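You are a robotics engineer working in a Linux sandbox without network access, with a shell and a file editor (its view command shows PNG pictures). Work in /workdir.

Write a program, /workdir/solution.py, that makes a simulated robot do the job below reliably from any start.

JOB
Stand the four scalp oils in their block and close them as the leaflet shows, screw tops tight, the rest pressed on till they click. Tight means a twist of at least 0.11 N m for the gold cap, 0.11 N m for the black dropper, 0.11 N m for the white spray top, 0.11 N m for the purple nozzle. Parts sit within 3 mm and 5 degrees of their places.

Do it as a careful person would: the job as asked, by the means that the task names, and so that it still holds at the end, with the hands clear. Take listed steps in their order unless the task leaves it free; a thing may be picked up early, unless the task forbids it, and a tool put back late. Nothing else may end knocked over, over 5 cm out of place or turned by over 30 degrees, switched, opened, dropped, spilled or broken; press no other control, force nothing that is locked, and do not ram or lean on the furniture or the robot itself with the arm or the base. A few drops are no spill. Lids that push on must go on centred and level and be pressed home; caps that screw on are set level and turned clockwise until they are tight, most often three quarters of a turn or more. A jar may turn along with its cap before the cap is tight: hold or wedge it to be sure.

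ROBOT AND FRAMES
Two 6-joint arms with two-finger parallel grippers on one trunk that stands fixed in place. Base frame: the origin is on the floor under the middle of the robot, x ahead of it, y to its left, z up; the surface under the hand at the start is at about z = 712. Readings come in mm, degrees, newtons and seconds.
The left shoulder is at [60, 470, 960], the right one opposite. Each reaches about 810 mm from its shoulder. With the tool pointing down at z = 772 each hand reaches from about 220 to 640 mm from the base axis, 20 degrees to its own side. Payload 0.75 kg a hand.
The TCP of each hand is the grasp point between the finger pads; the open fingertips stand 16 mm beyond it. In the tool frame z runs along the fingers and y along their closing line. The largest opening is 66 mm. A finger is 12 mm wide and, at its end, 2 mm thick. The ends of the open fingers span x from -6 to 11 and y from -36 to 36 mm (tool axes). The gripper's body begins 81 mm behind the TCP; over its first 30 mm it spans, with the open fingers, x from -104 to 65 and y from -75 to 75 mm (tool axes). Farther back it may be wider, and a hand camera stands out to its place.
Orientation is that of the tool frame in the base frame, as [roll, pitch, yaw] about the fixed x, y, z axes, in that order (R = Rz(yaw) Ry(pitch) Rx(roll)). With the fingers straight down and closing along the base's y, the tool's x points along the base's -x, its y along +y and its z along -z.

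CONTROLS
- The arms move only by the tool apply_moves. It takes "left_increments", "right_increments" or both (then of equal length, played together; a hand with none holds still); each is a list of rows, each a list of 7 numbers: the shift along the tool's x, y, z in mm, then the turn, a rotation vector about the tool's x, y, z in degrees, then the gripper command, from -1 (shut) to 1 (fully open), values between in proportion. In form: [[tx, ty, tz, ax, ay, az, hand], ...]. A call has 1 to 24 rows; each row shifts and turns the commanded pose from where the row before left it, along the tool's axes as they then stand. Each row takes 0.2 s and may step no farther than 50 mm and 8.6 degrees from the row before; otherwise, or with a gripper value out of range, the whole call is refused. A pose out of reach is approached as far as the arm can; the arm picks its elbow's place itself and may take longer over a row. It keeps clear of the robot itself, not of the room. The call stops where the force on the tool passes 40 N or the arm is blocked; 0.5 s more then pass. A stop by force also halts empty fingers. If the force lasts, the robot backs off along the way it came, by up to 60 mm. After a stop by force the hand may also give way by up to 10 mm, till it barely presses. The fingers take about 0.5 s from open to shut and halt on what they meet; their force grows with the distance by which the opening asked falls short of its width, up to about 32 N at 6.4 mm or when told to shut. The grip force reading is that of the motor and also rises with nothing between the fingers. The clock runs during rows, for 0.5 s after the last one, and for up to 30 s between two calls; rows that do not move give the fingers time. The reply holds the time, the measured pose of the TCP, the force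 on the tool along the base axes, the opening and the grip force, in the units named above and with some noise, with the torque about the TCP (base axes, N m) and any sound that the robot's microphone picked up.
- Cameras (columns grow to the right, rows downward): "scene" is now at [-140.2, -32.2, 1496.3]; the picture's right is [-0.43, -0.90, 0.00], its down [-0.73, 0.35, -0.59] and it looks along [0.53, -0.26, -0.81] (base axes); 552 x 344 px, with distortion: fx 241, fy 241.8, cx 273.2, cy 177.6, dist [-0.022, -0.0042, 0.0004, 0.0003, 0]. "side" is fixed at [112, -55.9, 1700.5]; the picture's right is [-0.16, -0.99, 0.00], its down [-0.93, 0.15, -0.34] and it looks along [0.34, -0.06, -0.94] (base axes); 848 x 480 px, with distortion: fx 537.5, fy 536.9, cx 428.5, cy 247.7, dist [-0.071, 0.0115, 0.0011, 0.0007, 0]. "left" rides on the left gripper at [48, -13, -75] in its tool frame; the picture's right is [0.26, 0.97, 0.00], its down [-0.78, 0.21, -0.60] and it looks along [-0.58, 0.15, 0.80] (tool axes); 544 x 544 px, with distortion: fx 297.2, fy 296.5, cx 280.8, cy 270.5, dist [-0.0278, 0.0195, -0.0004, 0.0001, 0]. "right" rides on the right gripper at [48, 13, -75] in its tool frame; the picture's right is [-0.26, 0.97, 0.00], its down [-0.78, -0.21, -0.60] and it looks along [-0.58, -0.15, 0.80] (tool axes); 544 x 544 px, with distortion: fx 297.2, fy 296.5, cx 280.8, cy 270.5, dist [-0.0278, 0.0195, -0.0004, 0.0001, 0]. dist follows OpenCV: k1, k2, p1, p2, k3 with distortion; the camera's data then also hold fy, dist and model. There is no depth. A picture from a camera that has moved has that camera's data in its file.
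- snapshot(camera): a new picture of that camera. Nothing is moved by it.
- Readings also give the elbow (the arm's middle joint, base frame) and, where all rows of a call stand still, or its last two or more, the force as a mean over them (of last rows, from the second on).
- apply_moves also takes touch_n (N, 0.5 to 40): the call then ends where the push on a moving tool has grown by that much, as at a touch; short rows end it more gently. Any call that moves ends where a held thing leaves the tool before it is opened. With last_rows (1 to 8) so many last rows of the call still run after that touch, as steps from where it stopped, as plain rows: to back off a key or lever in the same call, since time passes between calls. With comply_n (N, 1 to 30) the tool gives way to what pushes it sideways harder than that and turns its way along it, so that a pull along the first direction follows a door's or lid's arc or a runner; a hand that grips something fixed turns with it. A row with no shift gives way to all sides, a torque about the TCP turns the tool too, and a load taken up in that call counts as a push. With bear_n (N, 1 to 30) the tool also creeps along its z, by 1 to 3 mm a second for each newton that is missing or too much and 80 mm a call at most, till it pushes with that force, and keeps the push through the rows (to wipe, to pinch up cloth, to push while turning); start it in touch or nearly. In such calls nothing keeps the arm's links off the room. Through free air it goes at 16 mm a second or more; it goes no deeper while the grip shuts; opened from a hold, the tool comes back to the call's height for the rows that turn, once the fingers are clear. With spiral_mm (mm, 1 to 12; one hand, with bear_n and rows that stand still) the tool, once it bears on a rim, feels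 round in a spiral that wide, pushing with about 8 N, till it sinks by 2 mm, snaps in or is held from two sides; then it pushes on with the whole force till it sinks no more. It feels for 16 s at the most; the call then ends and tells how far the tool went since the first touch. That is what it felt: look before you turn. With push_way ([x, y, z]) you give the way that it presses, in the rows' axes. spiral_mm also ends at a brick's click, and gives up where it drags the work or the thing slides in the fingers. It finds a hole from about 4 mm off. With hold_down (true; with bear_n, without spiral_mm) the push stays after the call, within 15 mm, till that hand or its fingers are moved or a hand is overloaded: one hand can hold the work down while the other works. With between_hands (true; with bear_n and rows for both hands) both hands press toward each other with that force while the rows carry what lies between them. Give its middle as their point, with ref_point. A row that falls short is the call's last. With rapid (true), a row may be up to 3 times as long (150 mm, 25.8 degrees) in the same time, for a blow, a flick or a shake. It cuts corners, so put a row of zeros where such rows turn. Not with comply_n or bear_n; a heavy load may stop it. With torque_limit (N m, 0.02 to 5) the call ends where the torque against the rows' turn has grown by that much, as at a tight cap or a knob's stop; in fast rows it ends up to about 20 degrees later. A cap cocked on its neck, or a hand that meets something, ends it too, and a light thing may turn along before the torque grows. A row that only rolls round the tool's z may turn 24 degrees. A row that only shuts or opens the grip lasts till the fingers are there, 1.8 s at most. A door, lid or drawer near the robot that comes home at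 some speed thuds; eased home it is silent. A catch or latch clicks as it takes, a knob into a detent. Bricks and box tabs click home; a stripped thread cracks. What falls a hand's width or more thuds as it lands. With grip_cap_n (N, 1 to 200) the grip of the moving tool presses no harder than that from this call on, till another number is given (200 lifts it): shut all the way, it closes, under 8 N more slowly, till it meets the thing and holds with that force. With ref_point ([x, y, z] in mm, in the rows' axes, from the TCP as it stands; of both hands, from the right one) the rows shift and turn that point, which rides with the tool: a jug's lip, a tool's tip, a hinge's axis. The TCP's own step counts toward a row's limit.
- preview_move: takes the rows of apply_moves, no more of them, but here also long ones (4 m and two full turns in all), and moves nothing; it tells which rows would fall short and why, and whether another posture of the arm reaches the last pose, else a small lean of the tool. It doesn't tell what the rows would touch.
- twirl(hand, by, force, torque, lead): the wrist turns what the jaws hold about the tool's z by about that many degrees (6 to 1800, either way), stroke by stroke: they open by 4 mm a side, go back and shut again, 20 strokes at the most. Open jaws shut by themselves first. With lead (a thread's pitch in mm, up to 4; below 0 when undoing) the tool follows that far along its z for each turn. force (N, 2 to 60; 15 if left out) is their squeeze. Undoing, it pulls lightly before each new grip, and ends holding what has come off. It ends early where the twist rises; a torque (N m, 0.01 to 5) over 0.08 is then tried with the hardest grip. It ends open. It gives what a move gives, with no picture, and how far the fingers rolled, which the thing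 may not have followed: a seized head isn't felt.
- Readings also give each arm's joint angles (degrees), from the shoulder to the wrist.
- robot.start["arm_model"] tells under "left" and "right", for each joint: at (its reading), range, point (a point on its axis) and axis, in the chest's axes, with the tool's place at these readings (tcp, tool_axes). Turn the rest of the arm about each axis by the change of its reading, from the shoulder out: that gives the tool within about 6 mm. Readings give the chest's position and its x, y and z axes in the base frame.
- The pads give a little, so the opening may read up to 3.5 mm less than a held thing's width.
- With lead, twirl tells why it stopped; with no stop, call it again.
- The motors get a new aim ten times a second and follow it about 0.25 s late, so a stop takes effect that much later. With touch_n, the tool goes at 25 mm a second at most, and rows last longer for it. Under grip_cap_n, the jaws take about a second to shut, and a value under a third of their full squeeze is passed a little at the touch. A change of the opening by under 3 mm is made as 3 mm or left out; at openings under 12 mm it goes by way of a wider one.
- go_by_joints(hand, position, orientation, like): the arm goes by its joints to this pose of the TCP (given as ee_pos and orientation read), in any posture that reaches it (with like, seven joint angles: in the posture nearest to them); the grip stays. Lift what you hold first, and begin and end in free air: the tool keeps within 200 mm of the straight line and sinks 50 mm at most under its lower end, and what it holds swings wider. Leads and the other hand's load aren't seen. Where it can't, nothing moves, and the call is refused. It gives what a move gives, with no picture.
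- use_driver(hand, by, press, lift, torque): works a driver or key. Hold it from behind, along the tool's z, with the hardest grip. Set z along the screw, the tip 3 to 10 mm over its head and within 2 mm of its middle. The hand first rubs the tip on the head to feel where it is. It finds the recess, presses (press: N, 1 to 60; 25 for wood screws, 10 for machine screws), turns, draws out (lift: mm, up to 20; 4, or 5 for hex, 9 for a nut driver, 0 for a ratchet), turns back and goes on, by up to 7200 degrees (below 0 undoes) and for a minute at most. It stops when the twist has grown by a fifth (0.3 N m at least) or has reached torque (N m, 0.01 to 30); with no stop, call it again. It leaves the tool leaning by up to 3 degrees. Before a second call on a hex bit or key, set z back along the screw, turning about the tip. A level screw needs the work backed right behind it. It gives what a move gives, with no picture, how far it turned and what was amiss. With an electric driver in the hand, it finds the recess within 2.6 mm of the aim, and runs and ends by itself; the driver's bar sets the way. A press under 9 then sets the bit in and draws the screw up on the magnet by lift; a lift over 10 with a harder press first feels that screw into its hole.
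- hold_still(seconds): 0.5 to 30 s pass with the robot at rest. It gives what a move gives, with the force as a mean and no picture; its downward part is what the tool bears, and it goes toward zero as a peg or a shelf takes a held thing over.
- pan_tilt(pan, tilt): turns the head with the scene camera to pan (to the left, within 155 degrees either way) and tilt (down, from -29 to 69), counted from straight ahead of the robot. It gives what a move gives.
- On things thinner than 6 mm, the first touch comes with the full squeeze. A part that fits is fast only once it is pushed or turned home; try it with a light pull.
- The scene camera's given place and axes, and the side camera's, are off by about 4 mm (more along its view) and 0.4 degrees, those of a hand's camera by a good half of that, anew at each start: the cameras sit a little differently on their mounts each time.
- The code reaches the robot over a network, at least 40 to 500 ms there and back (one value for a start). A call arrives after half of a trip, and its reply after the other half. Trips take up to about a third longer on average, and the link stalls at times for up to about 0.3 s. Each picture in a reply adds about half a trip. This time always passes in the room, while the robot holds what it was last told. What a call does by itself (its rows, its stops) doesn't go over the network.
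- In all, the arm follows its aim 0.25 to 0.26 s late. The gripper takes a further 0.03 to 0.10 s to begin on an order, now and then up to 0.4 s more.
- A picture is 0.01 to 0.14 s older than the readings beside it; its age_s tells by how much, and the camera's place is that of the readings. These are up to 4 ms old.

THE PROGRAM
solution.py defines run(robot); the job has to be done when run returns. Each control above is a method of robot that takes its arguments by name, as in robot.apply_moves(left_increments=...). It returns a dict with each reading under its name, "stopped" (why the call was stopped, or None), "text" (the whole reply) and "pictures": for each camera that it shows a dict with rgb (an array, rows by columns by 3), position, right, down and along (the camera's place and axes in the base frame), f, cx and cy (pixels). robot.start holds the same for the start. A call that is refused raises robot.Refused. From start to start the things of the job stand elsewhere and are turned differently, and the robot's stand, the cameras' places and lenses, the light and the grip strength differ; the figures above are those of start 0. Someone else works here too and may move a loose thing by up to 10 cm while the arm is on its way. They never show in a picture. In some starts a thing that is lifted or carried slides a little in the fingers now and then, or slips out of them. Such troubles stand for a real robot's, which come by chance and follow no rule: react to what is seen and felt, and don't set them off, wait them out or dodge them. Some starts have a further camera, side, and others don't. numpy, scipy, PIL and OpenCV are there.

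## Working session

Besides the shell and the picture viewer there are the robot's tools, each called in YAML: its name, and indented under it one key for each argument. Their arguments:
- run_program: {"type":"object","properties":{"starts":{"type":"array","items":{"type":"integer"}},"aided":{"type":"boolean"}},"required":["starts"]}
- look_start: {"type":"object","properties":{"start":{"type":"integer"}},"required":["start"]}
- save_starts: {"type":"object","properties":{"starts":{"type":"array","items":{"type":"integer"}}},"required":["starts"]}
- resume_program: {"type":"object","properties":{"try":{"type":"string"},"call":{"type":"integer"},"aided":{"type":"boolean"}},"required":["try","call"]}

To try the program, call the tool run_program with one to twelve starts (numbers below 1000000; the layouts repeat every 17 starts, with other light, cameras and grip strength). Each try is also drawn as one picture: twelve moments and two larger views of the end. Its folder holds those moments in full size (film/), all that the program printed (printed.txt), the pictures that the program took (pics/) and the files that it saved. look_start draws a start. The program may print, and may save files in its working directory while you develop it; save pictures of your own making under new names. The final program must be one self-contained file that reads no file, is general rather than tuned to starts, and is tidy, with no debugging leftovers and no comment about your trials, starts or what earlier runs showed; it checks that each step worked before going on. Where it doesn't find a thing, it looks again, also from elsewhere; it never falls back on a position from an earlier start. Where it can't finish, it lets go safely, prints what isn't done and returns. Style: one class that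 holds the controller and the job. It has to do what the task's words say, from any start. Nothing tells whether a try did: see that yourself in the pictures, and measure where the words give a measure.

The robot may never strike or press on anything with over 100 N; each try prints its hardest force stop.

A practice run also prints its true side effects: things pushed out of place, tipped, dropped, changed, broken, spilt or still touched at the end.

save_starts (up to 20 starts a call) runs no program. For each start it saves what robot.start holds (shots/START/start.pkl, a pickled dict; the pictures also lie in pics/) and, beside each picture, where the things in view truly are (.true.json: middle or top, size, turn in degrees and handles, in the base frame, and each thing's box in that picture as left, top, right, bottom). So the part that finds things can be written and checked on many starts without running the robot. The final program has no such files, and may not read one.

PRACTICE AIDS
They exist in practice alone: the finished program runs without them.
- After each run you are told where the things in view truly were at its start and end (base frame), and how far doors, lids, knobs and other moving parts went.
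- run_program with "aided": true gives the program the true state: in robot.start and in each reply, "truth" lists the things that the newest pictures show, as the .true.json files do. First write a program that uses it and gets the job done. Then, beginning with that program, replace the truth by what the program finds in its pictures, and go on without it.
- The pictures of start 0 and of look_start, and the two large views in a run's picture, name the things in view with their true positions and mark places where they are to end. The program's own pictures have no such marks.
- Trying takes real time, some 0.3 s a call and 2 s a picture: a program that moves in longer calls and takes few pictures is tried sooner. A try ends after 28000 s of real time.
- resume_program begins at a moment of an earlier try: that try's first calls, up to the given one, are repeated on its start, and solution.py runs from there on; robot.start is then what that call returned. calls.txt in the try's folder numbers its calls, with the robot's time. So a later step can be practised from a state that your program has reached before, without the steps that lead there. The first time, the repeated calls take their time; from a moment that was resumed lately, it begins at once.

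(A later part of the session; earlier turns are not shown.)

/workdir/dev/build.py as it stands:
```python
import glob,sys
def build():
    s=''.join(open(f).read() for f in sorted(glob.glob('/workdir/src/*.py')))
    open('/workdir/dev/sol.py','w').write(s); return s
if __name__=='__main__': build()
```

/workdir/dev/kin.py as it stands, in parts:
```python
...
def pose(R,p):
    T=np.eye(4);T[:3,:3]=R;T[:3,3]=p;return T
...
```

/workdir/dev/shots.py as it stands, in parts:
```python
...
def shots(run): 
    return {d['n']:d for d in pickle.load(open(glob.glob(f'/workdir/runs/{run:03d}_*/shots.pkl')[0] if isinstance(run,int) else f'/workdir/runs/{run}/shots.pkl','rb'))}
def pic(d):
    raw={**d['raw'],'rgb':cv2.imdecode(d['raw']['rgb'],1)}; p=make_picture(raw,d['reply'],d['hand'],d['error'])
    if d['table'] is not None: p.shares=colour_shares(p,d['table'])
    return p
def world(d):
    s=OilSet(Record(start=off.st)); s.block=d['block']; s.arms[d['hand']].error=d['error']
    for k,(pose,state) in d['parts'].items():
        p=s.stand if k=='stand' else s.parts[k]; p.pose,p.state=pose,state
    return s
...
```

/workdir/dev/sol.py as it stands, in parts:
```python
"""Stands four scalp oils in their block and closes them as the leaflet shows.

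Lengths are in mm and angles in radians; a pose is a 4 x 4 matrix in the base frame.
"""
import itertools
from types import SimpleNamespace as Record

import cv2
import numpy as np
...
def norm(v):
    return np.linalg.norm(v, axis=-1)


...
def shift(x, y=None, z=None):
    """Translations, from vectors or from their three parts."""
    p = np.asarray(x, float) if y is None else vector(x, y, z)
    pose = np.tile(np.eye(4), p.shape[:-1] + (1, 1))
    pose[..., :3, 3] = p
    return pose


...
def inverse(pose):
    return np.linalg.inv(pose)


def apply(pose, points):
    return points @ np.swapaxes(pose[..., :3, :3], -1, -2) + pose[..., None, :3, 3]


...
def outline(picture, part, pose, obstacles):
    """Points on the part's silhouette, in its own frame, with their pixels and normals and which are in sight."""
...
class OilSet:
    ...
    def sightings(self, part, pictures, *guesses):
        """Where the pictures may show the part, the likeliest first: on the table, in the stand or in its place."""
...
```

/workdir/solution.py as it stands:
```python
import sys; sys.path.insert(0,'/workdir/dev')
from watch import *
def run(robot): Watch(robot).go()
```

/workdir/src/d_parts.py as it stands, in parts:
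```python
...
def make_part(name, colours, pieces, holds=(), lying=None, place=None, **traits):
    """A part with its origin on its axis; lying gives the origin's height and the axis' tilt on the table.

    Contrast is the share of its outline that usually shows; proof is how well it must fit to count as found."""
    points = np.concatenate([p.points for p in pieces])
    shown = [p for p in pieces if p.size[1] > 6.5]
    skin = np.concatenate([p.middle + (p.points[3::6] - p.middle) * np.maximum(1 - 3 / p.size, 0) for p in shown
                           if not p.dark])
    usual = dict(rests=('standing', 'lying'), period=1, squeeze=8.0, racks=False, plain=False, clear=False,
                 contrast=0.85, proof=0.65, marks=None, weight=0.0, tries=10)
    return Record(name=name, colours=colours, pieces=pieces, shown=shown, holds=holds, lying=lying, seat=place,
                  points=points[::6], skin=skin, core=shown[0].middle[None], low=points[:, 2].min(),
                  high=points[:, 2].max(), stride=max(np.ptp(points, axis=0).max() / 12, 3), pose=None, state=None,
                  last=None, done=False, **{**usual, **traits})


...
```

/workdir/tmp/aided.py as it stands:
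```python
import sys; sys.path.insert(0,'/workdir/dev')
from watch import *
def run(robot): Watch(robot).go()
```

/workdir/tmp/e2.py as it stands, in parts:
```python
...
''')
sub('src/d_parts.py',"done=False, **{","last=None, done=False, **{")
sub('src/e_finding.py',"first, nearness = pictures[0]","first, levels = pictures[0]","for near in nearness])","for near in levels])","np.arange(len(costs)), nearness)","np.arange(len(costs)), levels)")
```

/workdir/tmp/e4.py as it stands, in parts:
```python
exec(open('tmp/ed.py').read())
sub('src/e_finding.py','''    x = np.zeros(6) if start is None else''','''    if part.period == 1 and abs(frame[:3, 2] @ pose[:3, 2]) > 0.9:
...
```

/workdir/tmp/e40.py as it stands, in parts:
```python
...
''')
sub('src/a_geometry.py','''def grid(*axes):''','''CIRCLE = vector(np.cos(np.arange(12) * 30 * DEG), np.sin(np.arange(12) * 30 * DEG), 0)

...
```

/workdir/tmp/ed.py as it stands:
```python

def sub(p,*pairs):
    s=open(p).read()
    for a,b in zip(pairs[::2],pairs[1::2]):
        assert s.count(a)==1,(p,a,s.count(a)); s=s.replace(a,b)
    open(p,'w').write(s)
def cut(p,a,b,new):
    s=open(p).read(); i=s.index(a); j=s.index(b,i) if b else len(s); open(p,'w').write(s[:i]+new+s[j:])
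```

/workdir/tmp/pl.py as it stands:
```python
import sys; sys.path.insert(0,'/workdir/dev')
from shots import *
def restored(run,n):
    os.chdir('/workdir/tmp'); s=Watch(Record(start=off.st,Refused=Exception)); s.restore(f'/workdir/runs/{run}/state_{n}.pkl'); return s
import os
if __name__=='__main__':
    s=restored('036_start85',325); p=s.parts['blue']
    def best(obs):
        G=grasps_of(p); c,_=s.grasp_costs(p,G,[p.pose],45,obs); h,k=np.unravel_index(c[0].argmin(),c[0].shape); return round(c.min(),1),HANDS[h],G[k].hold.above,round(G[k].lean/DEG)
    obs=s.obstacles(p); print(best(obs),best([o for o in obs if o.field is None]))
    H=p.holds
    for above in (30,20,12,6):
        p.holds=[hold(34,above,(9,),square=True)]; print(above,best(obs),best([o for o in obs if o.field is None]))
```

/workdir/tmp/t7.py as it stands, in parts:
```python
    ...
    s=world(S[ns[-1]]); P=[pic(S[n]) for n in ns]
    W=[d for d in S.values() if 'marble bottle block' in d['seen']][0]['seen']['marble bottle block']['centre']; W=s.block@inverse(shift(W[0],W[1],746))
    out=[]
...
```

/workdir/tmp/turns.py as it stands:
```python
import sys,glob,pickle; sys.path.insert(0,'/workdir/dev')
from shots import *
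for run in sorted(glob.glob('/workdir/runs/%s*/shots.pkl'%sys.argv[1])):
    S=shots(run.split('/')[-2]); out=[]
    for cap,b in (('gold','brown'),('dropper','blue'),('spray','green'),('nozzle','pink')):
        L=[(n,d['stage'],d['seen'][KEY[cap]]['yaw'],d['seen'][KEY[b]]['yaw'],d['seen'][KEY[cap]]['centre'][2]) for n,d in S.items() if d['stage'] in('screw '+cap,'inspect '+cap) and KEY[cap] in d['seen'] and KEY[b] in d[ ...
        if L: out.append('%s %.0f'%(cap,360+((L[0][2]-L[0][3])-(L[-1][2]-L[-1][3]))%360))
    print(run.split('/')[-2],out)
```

```bash
cd /workdir && python3 - <<'E'
exec(open('tmp/ed.py').read())
sub('src/d_parts.py',"""    shown = [p for p in pieces if p.size[1] > 6.5]
    skin = np.concatenate([p.middle + (p.points[3::6] - p.middle) * np.maximum(1 - 3 / p.size, 0) for p in shown
                           if not p.dark])
""","""    shown, stride = [p for p in pieces if p.size[1] > 6.5], max(np.ptp(points, axis=0).max() / 12, 3)
    skin = np.concatenate([p.middle + (p.points[3::6] - p.middle) * np.maximum(1 - stride / p.size, 0) for p in shown
                           if not p.dark])
""","""                  high=points[:, 2].max(), stride=max(np.ptp(points, axis=0).max() / 12, 3), pose=None, state=None,
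                  last=None, done=False, **{**usual, **traits})""","""                  high=points[:, 2].max(), stride=stride, pose=None, state=None, last=None, done=False,
                  **{**usual, **traits})""")
E
python3 dev/build.py; cd tmp; cat > t8.py <<'E'
from pl import *
import sys,re
def skin(part,inset):
    return np.concatenate([p.middle+(p.points[3::6]-p.middle)*np.maximum(1-inset/p.size,0) for p in part.shown if not p.dark])
# every survey: missing big parts, old and new inset
for run in sys.argv[1:]:
    S=shots(run); N=sorted(S); sv=[n for n in N if S[n]['stage']=='survey']; groups=[]
    for n in sv:
        if groups and S[N[N.index(n)-1]]['stage']=='survey': groups[-1].append(n)
        else: groups.append([n])
    W0=[d for d in S.values() if 'marble bottle block' in d['seen']][0]['seen']['marble bottle block']['centre']; out=[]
    for g in groups:
        ns=g[::3]; s=world(S[ns[-1]]); P=[pic(S[n]) for n in ns]; W=s.block@inverse(shift(W0[0],W0[1],746))
        for k in ('brown','blue','green','pink','dropper','spray','nozzle'):
            part=s.parts[k]
            if part.pose is not None or (g is groups[0] and k in('dropper','spray','green','pink')): continue
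            T=[S[n]['seen'][KEY[k]] for n in ns if KEY[k] in S[n]['seen']]
            if not T: continue
            c=apply(W,np.array([T[-1]['centre']]))[0]; r=[]
            for inset in (3,part.stride):
                part.skin=skin(part,inset); F=s.sightings(part,P); f=F[0]
                ok=norm(((f.pose@[0,0,(part.low+part.high)/2,1])[:3]-c)[:2])<8
                r.append('%.2f%s'%(f.score,'' if ok else '!'))
            if r[0]!=r[1] or '!' in r[1]: out.append('%s%s %s'%(k[:3],'' if g is groups[0] else '*','>'.join(r)))
    print(run[-3:],' '.join(out),flush=True)
E
(OMP_NUM_THREADS=1 timeout 560 python3 t8.py 040_start106 040_start107 040_start108 040_start110 040_start111 035_start74 036_start82 036_start85 039_start98 039_start101 > o1.txt 2>&1 &  OMP_NUM_THREADS=1 timeout 560 python3 t8.py 040_start112 035_start75 035_start76 035_start77 035_start79 035_start80 035_start81 041_start114 041_start117 041_start119 > o2.txt 2>&1; wait); cat o1.txt o2.txt
```

```text
106 bro 1.20>1.21
107 
108 noz 1.17>1.15 gre* 1.16>1.11
110 bro 1.01>1.00 noz* 0.18!>0.23! noz* 0.27!>0.21! noz* 0.15!>0.14!
111 noz 0.79!>0.81! blu* 0.21!>0.89 pin* 1.14>1.15
t74 blu 1.05>1.04 bro* 0.33!>0.31! bro* 0.12!>0.10! bro* 0.17!>0.16!
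t82 gre* 1.52>1.43
t85 bro 0.53>0.71
t98 bro 0.93>0.94 noz 1.15>1.14
101 bro 0.82>0.81
112 blu 0.99>0.98 blu* 0.97>0.96 pin* 1.38>1.39
t75 
t76 noz* 0.16!>0.10!
t77 bro 0.97>1.00 noz 0.76!>0.77! spr* 0.42!>0.44! spr* 0.31!>0.33! spr* 0.43!>0.46!
t79 gre* 1.26>1.27
t80 blu 0.42>0.38 bro* 1.03>1.02
t81 bro 0.71>0.72 blu 0.59>0.52
114 blu 0.32>0.34
117 bro 0.95>0.94 blu 0.56>0.57 noz 0.19!>0.19!
119 bro 0.43>0.42
```

```bash
cd /workdir && python3 - <<'E'
exec(open('tmp/ed.py').read())
sub('src/a_geometry.py','''"""Stands four scalp oils in their block and closes them as the leaflet shows.

''','''"""Stands four scalp oils in their block and closes them as the leaflet shows.

Each arm first learns its own errors from hand-camera views of the block. The workplace is then mapped and every
part is found by its colour and outline. In the leaflet's order each part is gripped, turned upright by way of the
table if need be, measured in the fingers, set on, screwed tight or pressed till it clicks, and inspected.
After a failed step the hand is freed, whatever is missing is looked for again and the step is repeated.

''')
E
python3 dev/build.py; cp dev/sol.py solution.py; cp dev/sol.py tmp/final_a.py; python3 -c "import solution; print('ok')"; grep -n "open(\|import \|pickle\|truth" solution.py; md5sum solution.py
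```

```text
ok
10:import itertools
11:from types import SimpleNamespace as Record
13:import cv2
14:import numpy as np
15:from scipy import ndimage
16:from scipy.spatial.transform import Rotation
c230c078445aa1f003b568a2df5d4d98  solution.py
```

run_program:
  starts: [122,123,124,125,126,127,128,129]

```text
start 122: the program ran to its end; ended at 1373 s after 923 calls; force stops 0; side effects: none; picture: runs/042_start122/film.png
truly, at the start (base frame, mm): brown square bottle middle [563.0, 222.0, 752.0], turned -43.0 degrees; blue square bottle middle [358.0, 483.0, 752.0], turned 70.0 degrees; green square bottle middle [311.0, 235.0, 760.0], turned -37.0 degrees; pink square bottle middle [335.0, 407.0, 762.0], turned 57.0 degrees; roller ball plug middle [529.0, -10.0, 795.0], turned 15.0 degrees; gold cap middle [446.0, -105.0, 724.0], turned -11.0 degrees; black dropper middle [543.0, -63.0, 787.0], turned 15.0 degrees; white spray top middle [557.0, -116.0, 776.0], turned 15.0 degrees; clear spray cover middle [356.0, -214.0, 724.0], turned -121.0 degrees; purple nozzle middle [546.0, 125.0, 723.0], turned 32.0 degrees; red tip cap middle [434.0, -40.0, 719.0], turned -10.0 degrees; marble bottle block middle [446.0, 190.0, 729.0], turned -90.0 degrees; brass leg middle [296.0, -300.0, 765.0], turned 0.0 degrees; brass leg middle [296.0, -350.0, 765.0], turned 0.0 degrees; dropper stand middle [543.0, -63.0, 752.0], turned -75.0 degrees; brass leg middle [296.0, -400.0, 765.0], turned 0.0 degrees
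truly, at the end (base frame, mm): brown square bottle middle [446.0, 286.0, 760.0], turned -90.0 degrees; blue square bottle middle [446.0, 224.0, 760.0], turned 88.0 degrees; green square bottle middle [446.0, 160.0, 768.0], turned -1.0 degrees; pink square bottle middle [447.0, 94.0, 770.0], turned 90.0 degrees; roller ball plug middle [446.0, 286.0, 803.0], turned 101.0 degrees; gold cap middle [446.0, 286.0, 803.0], turned 135.0 degrees; black dropper middle [446.0, 224.0, 782.0], turned -97.0 degrees; white spray top middle [446.0, 160.0, 787.0], turned 154.0 degrees; clear spray cover middle [446.0, 160.0, 832.0], turned 150.0 degrees; purple nozzle middle [447.0, 94.0, 831.0], turned -35.0 degrees; red tip cap middle [447.0, 94.0, 850.0], turned 108.0 degrees; brass leg middle [296.0, -450.0, 765.0], turned 0.0 degrees; brass leg middle [296.0, -400.0, 765.0], turned 0.0 degrees; brass leg middle [296.0, -350.0, 765.0], turned 0.0 degrees; copper spoon middle [296.0, -592.0, 720.0], turned 90.0 degrees; brass leg middle [296.0, -300.0, 765.0], turned 0.0 degrees
All four oils stand closed in their block.

start 123: the program ran to its end; ended at 1578 s after 952 calls; force stops 0; side effects: none; picture: runs/042_start123/film.png
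truly, at the start (base frame, mm): brown square bottle middle [414.0, 138.0, 752.0], turned -163.0 degrees; blue square bottle middle [639.0, 422.0, 752.0], turned 145.0 degrees; green square bottle middle [339.0, 86.0, 760.0], turned -47.0 degrees; pink square bottle middle [300.0, 237.0, 762.0], turned 2.0 degrees; roller ball plug middle [545.0, -131.0, 795.0], turned 1.0 degrees; gold cap middle [426.0, 202.0, 724.0], turned -141.0 degrees; black dropper middle [546.0, -186.0, 787.0], turned 1.0 degrees; white spray top middle [546.0, -241.0, 776.0], turned 1.0 degrees; clear spray cover middle [405.0, 4.0, 724.0], turned 165.0 degrees; purple nozzle middle [393.0, -248.0, 723.0], turned 114.0 degrees; red tip cap middle [299.0, 10.0, 719.0], turned 80.0 degrees; marble bottle block middle [496.0, 90.0, 729.0], turned -90.0 degrees; dropper stand middle [546.0, -186.0, 752.0], turned -89.0 degrees; brass leg middle [346.0, -400.0, 765.0], turned 0.0 degrees; leaflet middle [709.0, 135.0, 845.0], turned -85.0 degrees; brass leg middle [346.0, -450.0, 765.0], turned 0.0 degrees
truly, at the end (base frame, mm): brown square bottle middle [496.0, 186.0, 760.0], turned 177.0 degrees; blue square bottle middle [496.0, 124.0, 760.0], turned 88.0 degrees; green square bottle middle [496.0, 60.0, 768.0], turned -91.0 degrees; pink square bottle middle [496.0, -6.0, 770.0], turned 88.0 degrees; roller ball plug middle [496.0, 186.0, 803.0], turned -20.0 degrees; gold cap middle [496.0, 186.0, 803.0], turned -163.0 degrees; black dropper middle [496.0, 124.0, 782.0], turned -91.0 degrees; white spray top middle [496.0, 60.0, 787.0], turned 179.0 degrees; clear spray cover middle [496.0, 60.0, 832.0], turned 161.0 degrees; purple nozzle middle [496.0, -6.0, 831.0], turned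 -65.0 degrees; red tip cap middle [496.0, -6.0, 850.0], turned 88.0 degrees; brass leg middle [346.0, -500.0, 765.0], turned 0.0 degrees; brass leg middle [346.0, -450.0, 765.0], turned 0.0 degrees; brass leg middle [346.0, -550.0, 765.0], turned 0.0 degrees; brass leg middle [346.0, -400.0, 765.0], turned 0.0 degrees; leg block middle [346.0, -475.0, 722.0], turned -90.0 degrees
All four oils stand closed in their block.

start 124: the program ran to its end; ended at 1938 s after 971 calls; force stops 0; side effects: none; picture: runs/042_start124/film.png
truly, at the start (base frame, mm): brown square bottle middle [444.0, 304.0, 752.0], turned 31.0 degrees; blue square bottle middle [570.0, 216.0, 752.0], turned 146.0 degrees; green square bottle middle [618.0, 338.0, 760.0], turned -14.0 degrees; pink square bottle middle [317.0, 157.0, 762.0], turned -107.0 degrees; roller ball plug middle [409.0, -142.0, 795.0], turned 13.0 degrees; gold cap middle [590.0, 107.0, 724.0], turned -65.0 degrees; black dropper middle [422.0, -196.0, 787.0], turned 13.0 degrees; white spray top middle [435.0, -249.0, 776.0], turned 13.0 degrees; clear spray cover middle [313.0, 62.0, 724.0], turned 140.0 degrees; purple nozzle middle [290.0, -161.0, 723.0], turned -65.0 degrees; red tip cap middle [530.0, -261.0, 719.0], turned 71.0 degrees; marble bottle block middle [446.0, 90.0, 729.0], turned -90.0 degrees; dropper stand middle [422.0, -196.0, 752.0], turned -77.0 degrees; brass leg middle [296.0, -400.0, 765.0], turned 0.0 degrees; leaflet middle [762.0, 61.0, 845.0], turned -96.0 degrees; brass leg middle [296.0, -450.0, 765.0], turned 0.0 degrees
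truly, at the end (base frame, mm): brown square bottle middle [446.0, 186.0, 760.0], turned -3.0 degrees; blue square bottle middle [446.0, 124.0, 760.0], turned 88.0 degrees; green square bottle middle [446.0, 60.0, 768.0], turned -92.0 degrees; pink square bottle middle [446.0, -6.0, 770.0], turned 178.0 degrees; roller ball plug middle [446.0, 186.0, 803.0], turned 93.0 degrees; gold cap middle [446.0, 186.0, 803.0], turned 119.0 degrees; black dropper middle [446.0, 124.0, 782.0], turned -23.0 degrees; white spray top middle [446.0, 60.0, 787.0], turned 86.0 degrees; clear spray cover middle [446.0, 60.0, 832.0], turned 155.0 degrees; purple nozzle middle [446.0, -6.0, 831.0], turned -55.0 degrees; red tip cap middle [446.0, -6.0, 850.0], turned 85.0 degrees; brass leg middle [296.0, -500.0, 765.0], turned 0.0 degrees; brass leg middle [296.0, -450.0, 765.0], turned 0.0 degrees; brass leg middle [296.0, -550.0, 765.0], turned 0.0 degrees; brass leg middle [296.0, -400.0, 765.0], turned 0.0 degrees; leg block middle [296.0, -475.0, 722.0], turned -90.0 degrees
702 s: the pink bottle left the fingers
All four oils stand closed in their block.

start 125: the program ran to its end; ended at 1776 s after 1010 calls; force stops 0; side effects: none; picture: runs/042_start125/film.png
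truly, at the start (base frame, mm): brown square bottle middle [322.0, 32.0, 752.0], turned -76.0 degrees; blue square bottle middle [537.0, 281.0, 752.0], turned -164.0 degrees; green square bottle middle [363.0, 275.0, 760.0], turned -98.0 degrees; pink square bottle middle [350.0, 193.0, 762.0], turned -15.0 degrees; roller ball plug middle [504.0, -145.0, 795.0], turned -10.0 degrees; gold cap middle [367.0, -58.0, 724.0], turned -25.0 degrees; black dropper middle [494.0, -199.0, 787.0], turned -10.0 degrees; white spray top middle [484.0, -253.0, 776.0], turned -10.0 degrees; clear spray cover middle [405.0, -311.0, 724.0], turned -111.0 degrees; purple nozzle middle [631.0, -88.0, 723.0], turned -116.0 degrees; red tip cap middle [384.0, 106.0, 719.0], turned -109.0 degrees; marble bottle block middle [496.0, 40.0, 729.0], turned -90.0 degrees; dropper stand middle [494.0, -199.0, 752.0], turned -100.0 degrees; brass leg middle [346.0, -450.0, 765.0], turned 0.0 degrees; brass leg middle [346.0, -500.0, 765.0], turned 0.0 degrees
truly, at the end (base frame, mm): brown square bottle middle [496.0, 136.0, 760.0], turned -2.0 degrees; blue square bottle middle [496.0, 74.0, 760.0], turned 178.0 degrees; green square bottle middle [496.0, 10.0, 768.0], turned -91.0 degrees; pink square bottle middle [496.0, -56.0, 770.0], turned -91.0 degrees; roller ball plug middle [496.0, 136.0, 803.0], turned -47.0 degrees; gold cap middle [496.0, 136.0, 803.0], turned -53.0 degrees; black dropper middle [496.0, 74.0, 782.0], turned -141.0 degrees; white spray top middle [496.0, 10.0, 787.0], turned 175.0 degrees; clear spray cover middle [496.0, 10.0, 832.0], turned -45.0 degrees; purple nozzle middle [496.0, -56.0, 831.0], turned -130.0 degrees; red tip cap middle [496.0, -56.0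, 850.0], turned 97.0 degrees; brass leg middle [346.0, -500.0, 765.0], turned 0.0 degrees; brass leg middle [346.0, -450.0, 765.0], turned 0.0 degrees; brass leg middle [346.0, -550.0, 765.0], turned 0.0 degrees; brass leg middle [346.0, -600.0, 765.0], turned 0.0 degrees; leg block middle [346.0, -525.0, 722.0], turned -90.0 degrees
All four oils stand closed in their block.

start 126: the program ran to its end; ended at 1426 s after 879 calls; force stops 0; side effects: none; picture: runs/042_start126/film.png
truly, at the start (base frame, mm): brown square bottle middle [369.0, 146.0, 752.0], turned -36.0 degrees; blue square bottle middle [418.0, 417.0, 752.0], turned -104.0 degrees; green square bottle middle [606.0, 77.0, 760.0], turned 32.0 degrees; pink square bottle middle [365.0, 303.0, 762.0], turned -36.0 degrees; roller ball plug middle [416.0, -48.0, 795.0], turned -7.0 degrees; gold cap middle [541.0, 48.0, 724.0], turned 103.0 degrees; black dropper middle [410.0, -103.0, 787.0], turned -7.0 degrees; white spray top middle [403.0, -158.0, 776.0], turned -7.0 degrees; clear spray cover middle [504.0, -33.0, 724.0], turned -7.0 degrees; purple nozzle middle [247.0, -28.0, 723.0], turned 153.0 degrees; red tip cap middle [275.0, -124.0, 719.0], turned -71.0 degrees; marble bottle block middle [446.0, 140.0, 729.0], turned -90.0 degrees; dropper stand middle [410.0, -103.0, 752.0], turned -97.0 degrees; brass leg middle [296.0, -350.0, 765.0], turned 0.0 degrees; brass leg middle [296.0, -400.0, 765.0], turned 0.0 degrees; brass leg middle [296.0, -450.0, 765.0], turned 0.0 degrees
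truly, at the end (base frame, mm): brown square bottle middle [446.0, 236.0, 760.0], turned -3.0 degrees; blue square bottle middle [446.0, 174.0, 760.0], turned -92.0 degrees; green square bottle middle [446.0, 110.0, 768.0], turned -1.0 degrees; pink square bottle middle [446.0, 44.0, 770.0], turned -91.0 degrees; roller ball plug middle [446.0, 236.0, 803.0], turned 54.0 degrees; gold cap middle [446.0, 236.0, 803.0], turned -60.0 degrees; black dropper middle [446.0, 174.0, 782.0], turned -118.0 degrees; white spray top middle [446.0, 110.0, 787.0], turned -132.0 degrees; clear spray cover middle [446.0, 110.0, 832.0], turned -46.0 degrees; purple nozzle middle [446.0, 44.0, 831.0], turned -73.0 degrees; red tip cap middle [446.0, 44.0, 850.0], turned 100.0 degrees; brass leg middle [296.0, -500.0, 765.0], turned 0.0 degrees; brass leg middle [296.0, -450.0, 765.0], turned 0.0 degrees; brass leg middle [296.0, -400.0, 765.0], turned 0.0 degrees; brass leg middle [296.0, -350.0, 765.0], turned 0.0 degrees; leg block middle [296.0, -425.0, 722.0], turned -90.0 degrees
All four oils stand closed in their block.

start 127: the program ran to its end; ended at 1490 s after 919 calls; force stops 0; side effects: none; picture: runs/042_start127/film.png
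truly, at the start (base frame, mm): brown square bottle middle [412.0, 317.0, 752.0], turned -52.0 degrees; blue square bottle middle [355.0, 238.0, 752.0], turned -47.0 degrees; green square bottle middle [593.0, 131.0, 760.0], turned 26.0 degrees; pink square bottle middle [527.0, 303.0, 762.0], turned 35.0 degrees; roller ball plug middle [504.0, -107.0, 795.0], turned 2.0 degrees; gold cap middle [388.0, -327.0, 724.0], turned 17.0 degrees; black dropper middle [506.0, -162.0, 787.0], turned 2.0 degrees; white spray top middle [508.0, -217.0, 776.0], turned 2.0 degrees; clear spray cover middle [402.0, -243.0, 724.0], turned -43.0 degrees; purple nozzle middle [378.0, -129.0, 723.0], turned 67.0 degrees; red tip cap middle [340.0, -31.0, 719.0], turned 80.0 degrees; marble bottle block middle [446.0, 90.0, 729.0], turned -90.0 degrees; dropper stand middle [506.0, -162.0, 752.0], turned -88.0 degrees; brass leg middle [296.0, -400.0, 765.0], turned 0.0 degrees; brass leg middle [296.0, -450.0, 765.0], turned 0.0 degrees; brass leg middle [296.0, -500.0, 765.0], turned 0.0 degrees
truly, at the end (base frame, mm): brown square bottle middle [446.0, 186.0, 760.0], turned -93.0 degrees; blue square bottle middle [446.0, 124.0, 760.0], turned -92.0 degrees; green square bottle middle [446.0, 60.0, 768.0], turned -1.0 degrees; pink square bottle middle [446.0, -5.0, 770.0], turned 0.0 degrees; roller ball plug middle [446.0, 186.0, 803.0], turned 72.0 degrees; gold cap middle [446.0, 186.0, 803.0], turned -31.0 degrees; black dropper middle [446.0, 124.0, 782.0], turned -84.0 degrees; white spray top middle [446.0, 60.0, 787.0], turned 143.0 degrees; clear spray cover middle [446.0, 60.0, 832.0], turned 75.0 degrees; purple nozzle middle [446.0, -5.0, 831.0], turned -91.0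 degrees; red tip cap middle [446.0, -5.0, 850.0], turned 97.0 degrees; brass leg middle [296.0, -500.0, 765.0], turned 0.0 degrees; brass leg middle [296.0, -450.0, 765.0], turned 0.0 degrees; brass leg middle [296.0, -550.0, 765.0], turned 0.0 degrees; brass leg middle [296.0, -400.0, 765.0], turned 0.0 degrees; leg block middle [296.0, -475.0, 722.0], turned -90.0 degrees
All four oils stand closed in their block.

start 128: the program ran to its end; ended at 2071 s after 1194 calls; force stops 0; side effects: none; picture: runs/042_start128/film.png
truly, at the start (base frame, mm): brown square bottle middle [339.0, 178.0, 752.0], turned -4.0 degrees; blue square bottle middle [401.0, 491.0, 752.0], turned 129.0 degrees; green square bottle middle [241.0, 181.0, 760.0], turned 70.0 degrees; pink square bottle middle [339.0, 261.0, 762.0], turned 8.0 degrees; roller ball plug middle [509.0, -11.0, 795.0], turned -7.0 degrees; gold cap middle [552.0, 197.0, 724.0], turned -137.0 degrees; black dropper middle [502.0, -65.0, 787.0], turned -7.0 degrees; white spray top middle [495.0, -120.0, 776.0], turned -7.0 degrees; clear spray cover middle [522.0, 87.0, 724.0], turned -99.0 degrees; purple nozzle middle [235.0, 108.0, 723.0], turned -79.0 degrees; red tip cap middle [595.0, -178.0, 719.0], turned 17.0 degrees; marble bottle block middle [446.0, 190.0, 729.0], turned -90.0 degrees; brass leg middle [296.0, -300.0, 765.0], turned 0.0 degrees; dropper stand middle [502.0, -65.0, 752.0], turned -97.0 degrees; brass leg middle [296.0, -350.0, 765.0], turned 0.0 degrees; brass leg middle [296.0, -400.0, 765.0], turned 0.0 degrees
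truly, at the end (base frame, mm): brown square bottle middle [446.0, 286.0, 760.0], turned -2.0 degrees; blue square bottle middle [446.0, 224.0, 760.0], turned 88.0 degrees; green square bottle middle [446.0, 159.0, 768.0], turned 90.0 degrees; pink square bottle middle [446.0, 94.0, 770.0], turned -90.0 degrees; roller ball plug middle [446.0, 286.0, 803.0], turned -31.0 degrees; gold cap middle [446.0, 286.0, 803.0], turned -61.0 degrees; black dropper middle [446.0, 224.0, 782.0], turned -117.0 degrees; white spray top middle [446.0, 159.0, 787.0], turned -90.0 degrees; clear spray cover middle [446.0, 159.0, 832.0], turned -34.0 degrees; purple nozzle middle [446.0, 94.0, 831.0], turned -49.0 degrees; red tip cap middle [446.0, 94.0, 850.0], turned 112.0 degrees; brass leg middle [296.0, -450.0, 765.0], turned 0.0 degrees; brass leg middle [296.0, -400.0, 765.0], turned 0.0 degrees; brass leg middle [296.0, -350.0, 765.0], turned 0.0 degrees; copper spoon middle [296.0, -592.0, 720.0], turned 90.0 degrees; brass leg middle [296.0, -300.0, 765.0], turned 0.0 degrees
610 s: the green bottle left the fingers
809 s: the pink bottle left the fingers
1582 s: the clear spray cover did not go all the way down
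All four oils stand closed in their block.

start 129: the program ran to its end; ended at 975 s after 585 calls; force stops 0; side effects: none; picture: runs/042_start129/film.png
truly, at the start (base frame, mm): brown square bottle middle [237.0, 14.0, 752.0], turned -114.0 degrees; blue square bottle middle [504.0, 350.0, 752.0], turned -113.0 degrees; green square bottle middle [449.0, 444.0, 760.0], turned 98.0 degrees; pink square bottle middle [306.0, 324.0, 762.0], turned 42.0 degrees; roller ball plug middle [567.0, -119.0, 795.0], turned -19.0 degrees; gold cap middle [531.0, 17.0, 724.0], turned -53.0 degrees; black dropper middle [549.0, -171.0, 787.0], turned -19.0 degrees; white spray top middle [531.0, -223.0, 776.0], turned -19.0 degrees; clear spray cover middle [324.0, -274.0, 724.0], turned -29.0 degrees; purple nozzle middle [257.0, -96.0, 723.0], turned 62.0 degrees; red tip cap middle [359.0, -131.0, 719.0], turned -59.0 degrees; marble bottle block middle [446.0, 90.0, 729.0], turned -90.0 degrees; dropper stand middle [549.0, -171.0, 752.0], turned -109.0 degrees; brass leg middle [296.0, -400.0, 765.0], turned 0.0 degrees; brass leg middle [296.0, -450.0, 765.0], turned 0.0 degrees; brass leg middle [296.0, -500.0, 765.0], turned 0.0 degrees
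truly, at the end (base frame, mm): brown square bottle middle [446.0, 186.0, 760.0], turned -90.0 degrees; blue square bottle middle [446.0, 123.0, 760.0], turned 180.0 degrees; green square bottle middle [446.0, 59.0, 768.0], turned 0.0 degrees; pink square bottle middle [446.0, -7.0, 770.0], turned 0.0 degrees; roller ball plug middle [446.0, 186.0, 803.0], turned 126.0 degrees; gold cap middle [617.0, -15.0, 724.0], turned -29.0 degrees; black dropper middle [549.0, -171.0, 787.0], turned -19.0 degrees; white spray top middle [531.0, -223.0, 776.0], turned -19.0 degrees; clear spray cover middle [324.0, -274.0, 724.0], turned -29.0 degrees; purple nozzle middle [257.0, -96.0, 723.0], turned 62.0 degrees; red tip cap middle [359.0, -131.0, 719.0], turned -59.0 degrees; brass leg middle [296.0, -500.0, 765.0], turned 0.0 degrees; brass leg middle [296.0, -450.0, 765.0], turned 0.0 degrees; brass leg middle [296.0, -550.0, 765.0], turned 0.0 degrees; brass leg middle [296.0, -400.0, 765.0], turned 0.0 degrees; leg block middle [296.0, -475.0, 722.0], turned -90.0 degrees
535 s: the gold cap is not where it was
930 s: no way was found to move the gold cap
935 s: no way was found to move the gold cap
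940 s: no way was found to move the gold cap
945 s: no way was found to move the gold cap
951 s: no way was found to move the gold cap
956 s: no way was found to move the gold cap
962 s: no way was found to move the gold cap
967 s: no way was found to move the gold cap
Stopped: a step failed too often
Not done: gold cap, black dropper, white spray top, clear spray cover, purple nozzle, red tip cap
```

View /workdir/runs/042_start129/film.png

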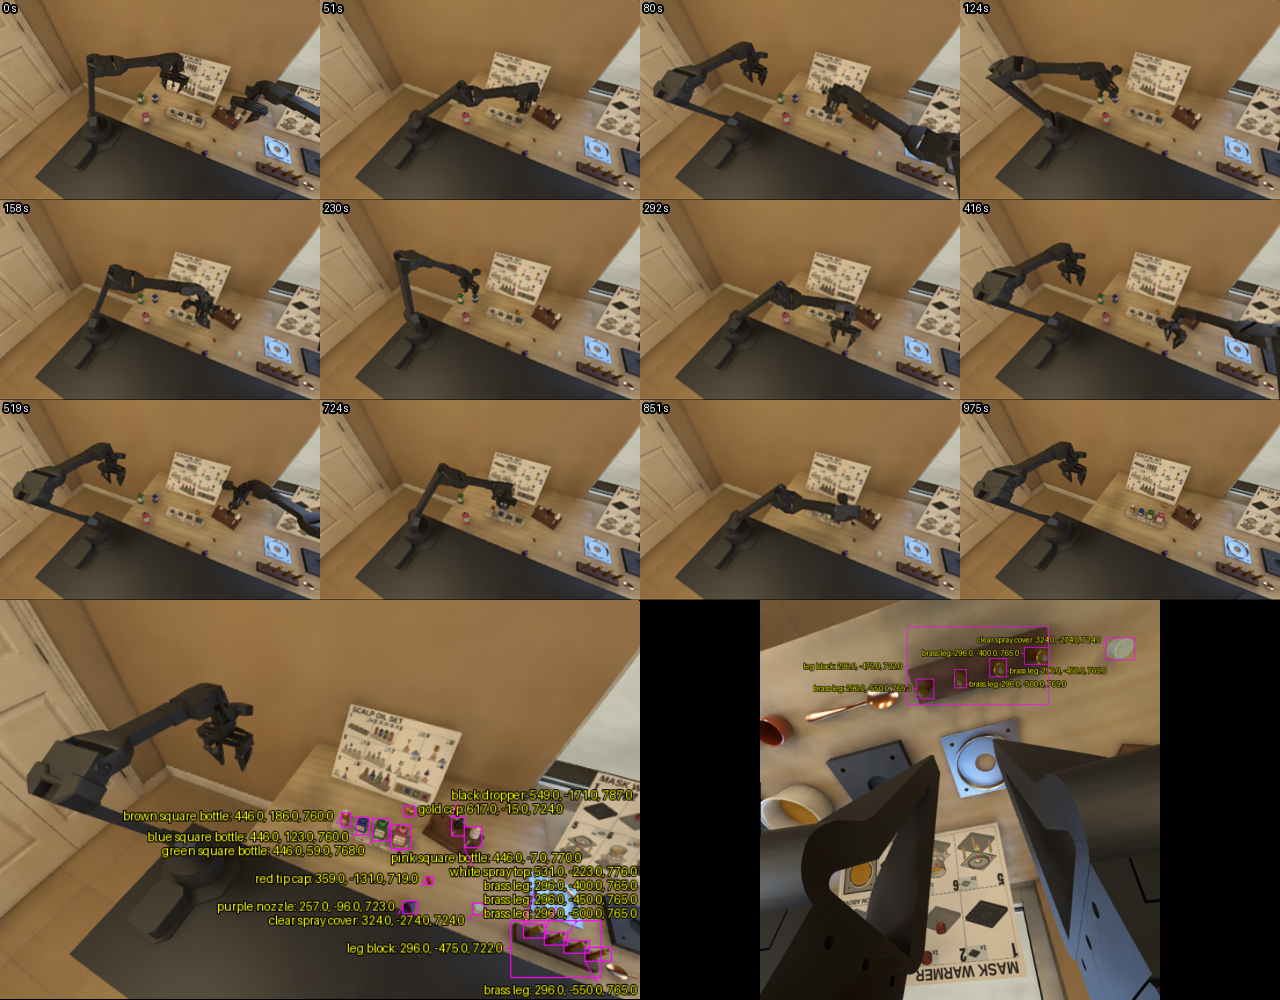

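```bash
cd /workdir && cp tmp/aided.py solution.py; for r in runs/042_*; do python3 tmp/turns.py $(basename $r) 2>&1 | tr '\n' ' ' | cut -c1-200; done
```

```text
(no output)
```

run_program:
  starts: [129,128]
  aided: true

```text
start 129: the program ran to its end; ended at 1522 s after 1007 calls; force stops 0; side effects: none; picture: runs/043_start129/film.png
truly, at the start (base frame, mm): brown square bottle middle [237.0, 14.0, 752.0], turned -114.0 degrees; blue square bottle middle [504.0, 350.0, 752.0], turned -113.0 degrees; green square bottle middle [449.0, 444.0, 760.0], turned 98.0 degrees; pink square bottle middle [306.0, 324.0, 762.0], turned 42.0 degrees; roller ball plug middle [567.0, -119.0, 795.0], turned -19.0 degrees; gold cap middle [531.0, 17.0, 724.0], turned -53.0 degrees; black dropper middle [549.0, -171.0, 787.0], turned -19.0 degrees; white spray top middle [531.0, -223.0, 776.0], turned -19.0 degrees; clear spray cover middle [324.0, -274.0, 724.0], turned -29.0 degrees; purple nozzle middle [257.0, -96.0, 723.0], turned 62.0 degrees; red tip cap middle [359.0, -131.0, 719.0], turned -59.0 degrees; marble bottle block middle [446.0, 90.0, 729.0], turned -90.0 degrees; dropper stand middle [549.0, -171.0, 752.0], turned -109.0 degrees; brass leg middle [296.0, -400.0, 765.0], turned 0.0 degrees; brass leg middle [296.0, -450.0, 765.0], turned 0.0 degrees; brass leg middle [296.0, -500.0, 765.0], turned 0.0 degrees
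truly, at the end (base frame, mm): brown square bottle middle [446.0, 186.0, 760.0], turned -93.0 degrees; blue square bottle middle [446.0, 124.0, 760.0], turned 178.0 degrees; green square bottle middle [446.0, 60.0, 768.0], turned -2.0 degrees; pink square bottle middle [446.0, -6.0, 770.0], turned -2.0 degrees; roller ball plug middle [446.0, 186.0, 803.0], turned -33.0 degrees; gold cap middle [446.0, 186.0, 803.0], turned 129.0 degrees; black dropper middle [446.0, 124.0, 782.0], turned -113.0 degrees; white spray top middle [446.0, 60.0, 787.0], turned 153.0 degrees; clear spray cover middle [446.0, 60.0, 832.0], turned 85.0 degrees; purple nozzle middle [446.0, -6.0, 831.0], turned -101.0 degrees; red tip cap middle [446.0, -6.0, 850.0], turned 96.0 degrees; brass leg middle [296.0, -500.0, 765.0], turned 0.0 degrees; brass leg middle [296.0, -450.0, 765.0], turned 0.0 degrees; brass leg middle [296.0, -550.0, 765.0], turned 0.0 degrees; brass leg middle [296.0, -400.0, 765.0], turned 0.0 degrees; leg block middle [296.0, -475.0, 722.0], turned -90.0 degrees
All four oils stand closed in their block.
calls 1007 pics 251 sim 1522.3 real 952 cpu 166

start 128: the program ran to its end; ended at 1622 s after 935 calls; force stops 0; side effects: none; picture: runs/043_start128/film.png
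truly, at the start (base frame, mm): brown square bottle middle [339.0, 178.0, 752.0], turned -4.0 degrees; blue square bottle middle [401.0, 491.0, 752.0], turned 129.0 degrees; green square bottle middle [241.0, 181.0, 760.0], turned 70.0 degrees; pink square bottle middle [339.0, 261.0, 762.0], turned 8.0 degrees; roller ball plug middle [509.0, -11.0, 795.0], turned -7.0 degrees; gold cap middle [552.0, 197.0, 724.0], turned -137.0 degrees; black dropper middle [502.0, -65.0, 787.0], turned -7.0 degrees; white spray top middle [495.0, -120.0, 776.0], turned -7.0 degrees; clear spray cover middle [522.0, 87.0, 724.0], turned -99.0 degrees; purple nozzle middle [235.0, 108.0, 723.0], turned -79.0 degrees; red tip cap middle [595.0, -178.0, 719.0], turned 17.0 degrees; marble bottle block middle [446.0, 190.0, 729.0], turned -90.0 degrees; brass leg middle [296.0, -300.0, 765.0], turned 0.0 degrees; dropper stand middle [502.0, -65.0, 752.0], turned -97.0 degrees; brass leg middle [296.0, -350.0, 765.0], turned 0.0 degrees; brass leg middle [296.0, -400.0, 765.0], turned 0.0 degrees
truly, at the end (base frame, mm): brown square bottle middle [446.0, 286.0, 760.0], turned -3.0 degrees; blue square bottle middle [446.0, 224.0, 760.0], turned 88.0 degrees; green square bottle middle [446.0, 160.0, 768.0], turned 89.0 degrees; pink square bottle middle [446.0, 94.0, 770.0], turned 89.0 degrees; roller ball plug middle [446.0, 286.0, 803.0], turned -29.0 degrees; gold cap middle [446.0, 286.0, 803.0], turned -64.0 degrees; black dropper middle [446.0, 224.0, 782.0], turned -117.0 degrees; white spray top middle [446.0, 160.0, 787.0], turned -92.0 degrees; clear spray cover middle [446.0, 160.0, 832.0], turned -26.0 degrees; purple nozzle middle [446.0, 94.0, 831.0], turned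 -60.0 degrees; red tip cap middle [446.0, 94.0, 850.0], turned 115.0 degrees; brass leg middle [296.0, -450.0, 765.0], turned 0.0 degrees; brass leg middle [296.0, -400.0, 765.0], turned 0.0 degrees; brass leg middle [296.0, -350.0, 765.0], turned 0.0 degrees; copper spoon middle [296.0, -592.0, 720.0], turned 90.0 degrees; brass leg middle [296.0, -300.0, 765.0], turned 0.0 degrees
All four oils stand closed in their block.
calls 935 pics 212 sim 1621.6 real 944 cpu 150
```

```bash
cd /workdir && md5sum dev/sol.py tmp/final_a.py solution.py && wc -l src/*.py && cat tmp/pl.py && grep "== state" runs/043_start129/log.txt | head -20
```

```text
c230c078445aa1f003b568a2df5d4d98  dev/sol.py
c230c078445aa1f003b568a2df5d4d98  tmp/final_a.py
e91c37f6bbf0d38f9e90d0bf5657a7e9  solution.py
   181 src/a_geometry.py
    71 src/b_gripper.py
   201 src/c_block.py
   190 src/d_parts.py
   296 src/e_finding.py
   234 src/m_robot.py
   346 src/n_plan.py
   255 src/o_act.py
   230 src/p_close.py
  2004 total
import sys; sys.path.insert(0,'/workdir/dev')
from shots import *
def restored(run,n):
    os.chdir('/workdir/tmp'); s=Watch(Record(start=off.st,Refused=Exception)); s.restore(f'/workdir/runs/{run}/state_{n}.pkl'); return s
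import os
if __name__=='__main__':
    s=restored('036_start85',325); p=s.parts['blue']
    def best(obs):
        G=grasps_of(p); c,_=s.grasp_costs(p,G,[p.pose],45,obs); h,k=np.unravel_index(c[0].argmin(),c[0].shape); return round(c.min(),1),HANDS[h],G[k].hold.above,round(G[k].lean/DEG)
    obs=s.obstacles(p); print(best(obs),best([o for o in obs if o.field is None]))
    H=p.holds
    for above in (30,20,12,6):
        p.holds=[hold(34,above,(9,),square=True)]; print(above,best(obs),best([o for o in obs if o.field is None]))
45/106 == state survey
194/433 == state survey
256/523 == state fetch
276/557 == state brown
315/605 == state blue
360/652 == state green
401/698 == state pink
442/742 == state plug
526/842 == state gold
622/982 == state dropper
722/1125 == state spray
818/1262 == state cover
862/1316 == state nozzle
964/1469 == state tip
```

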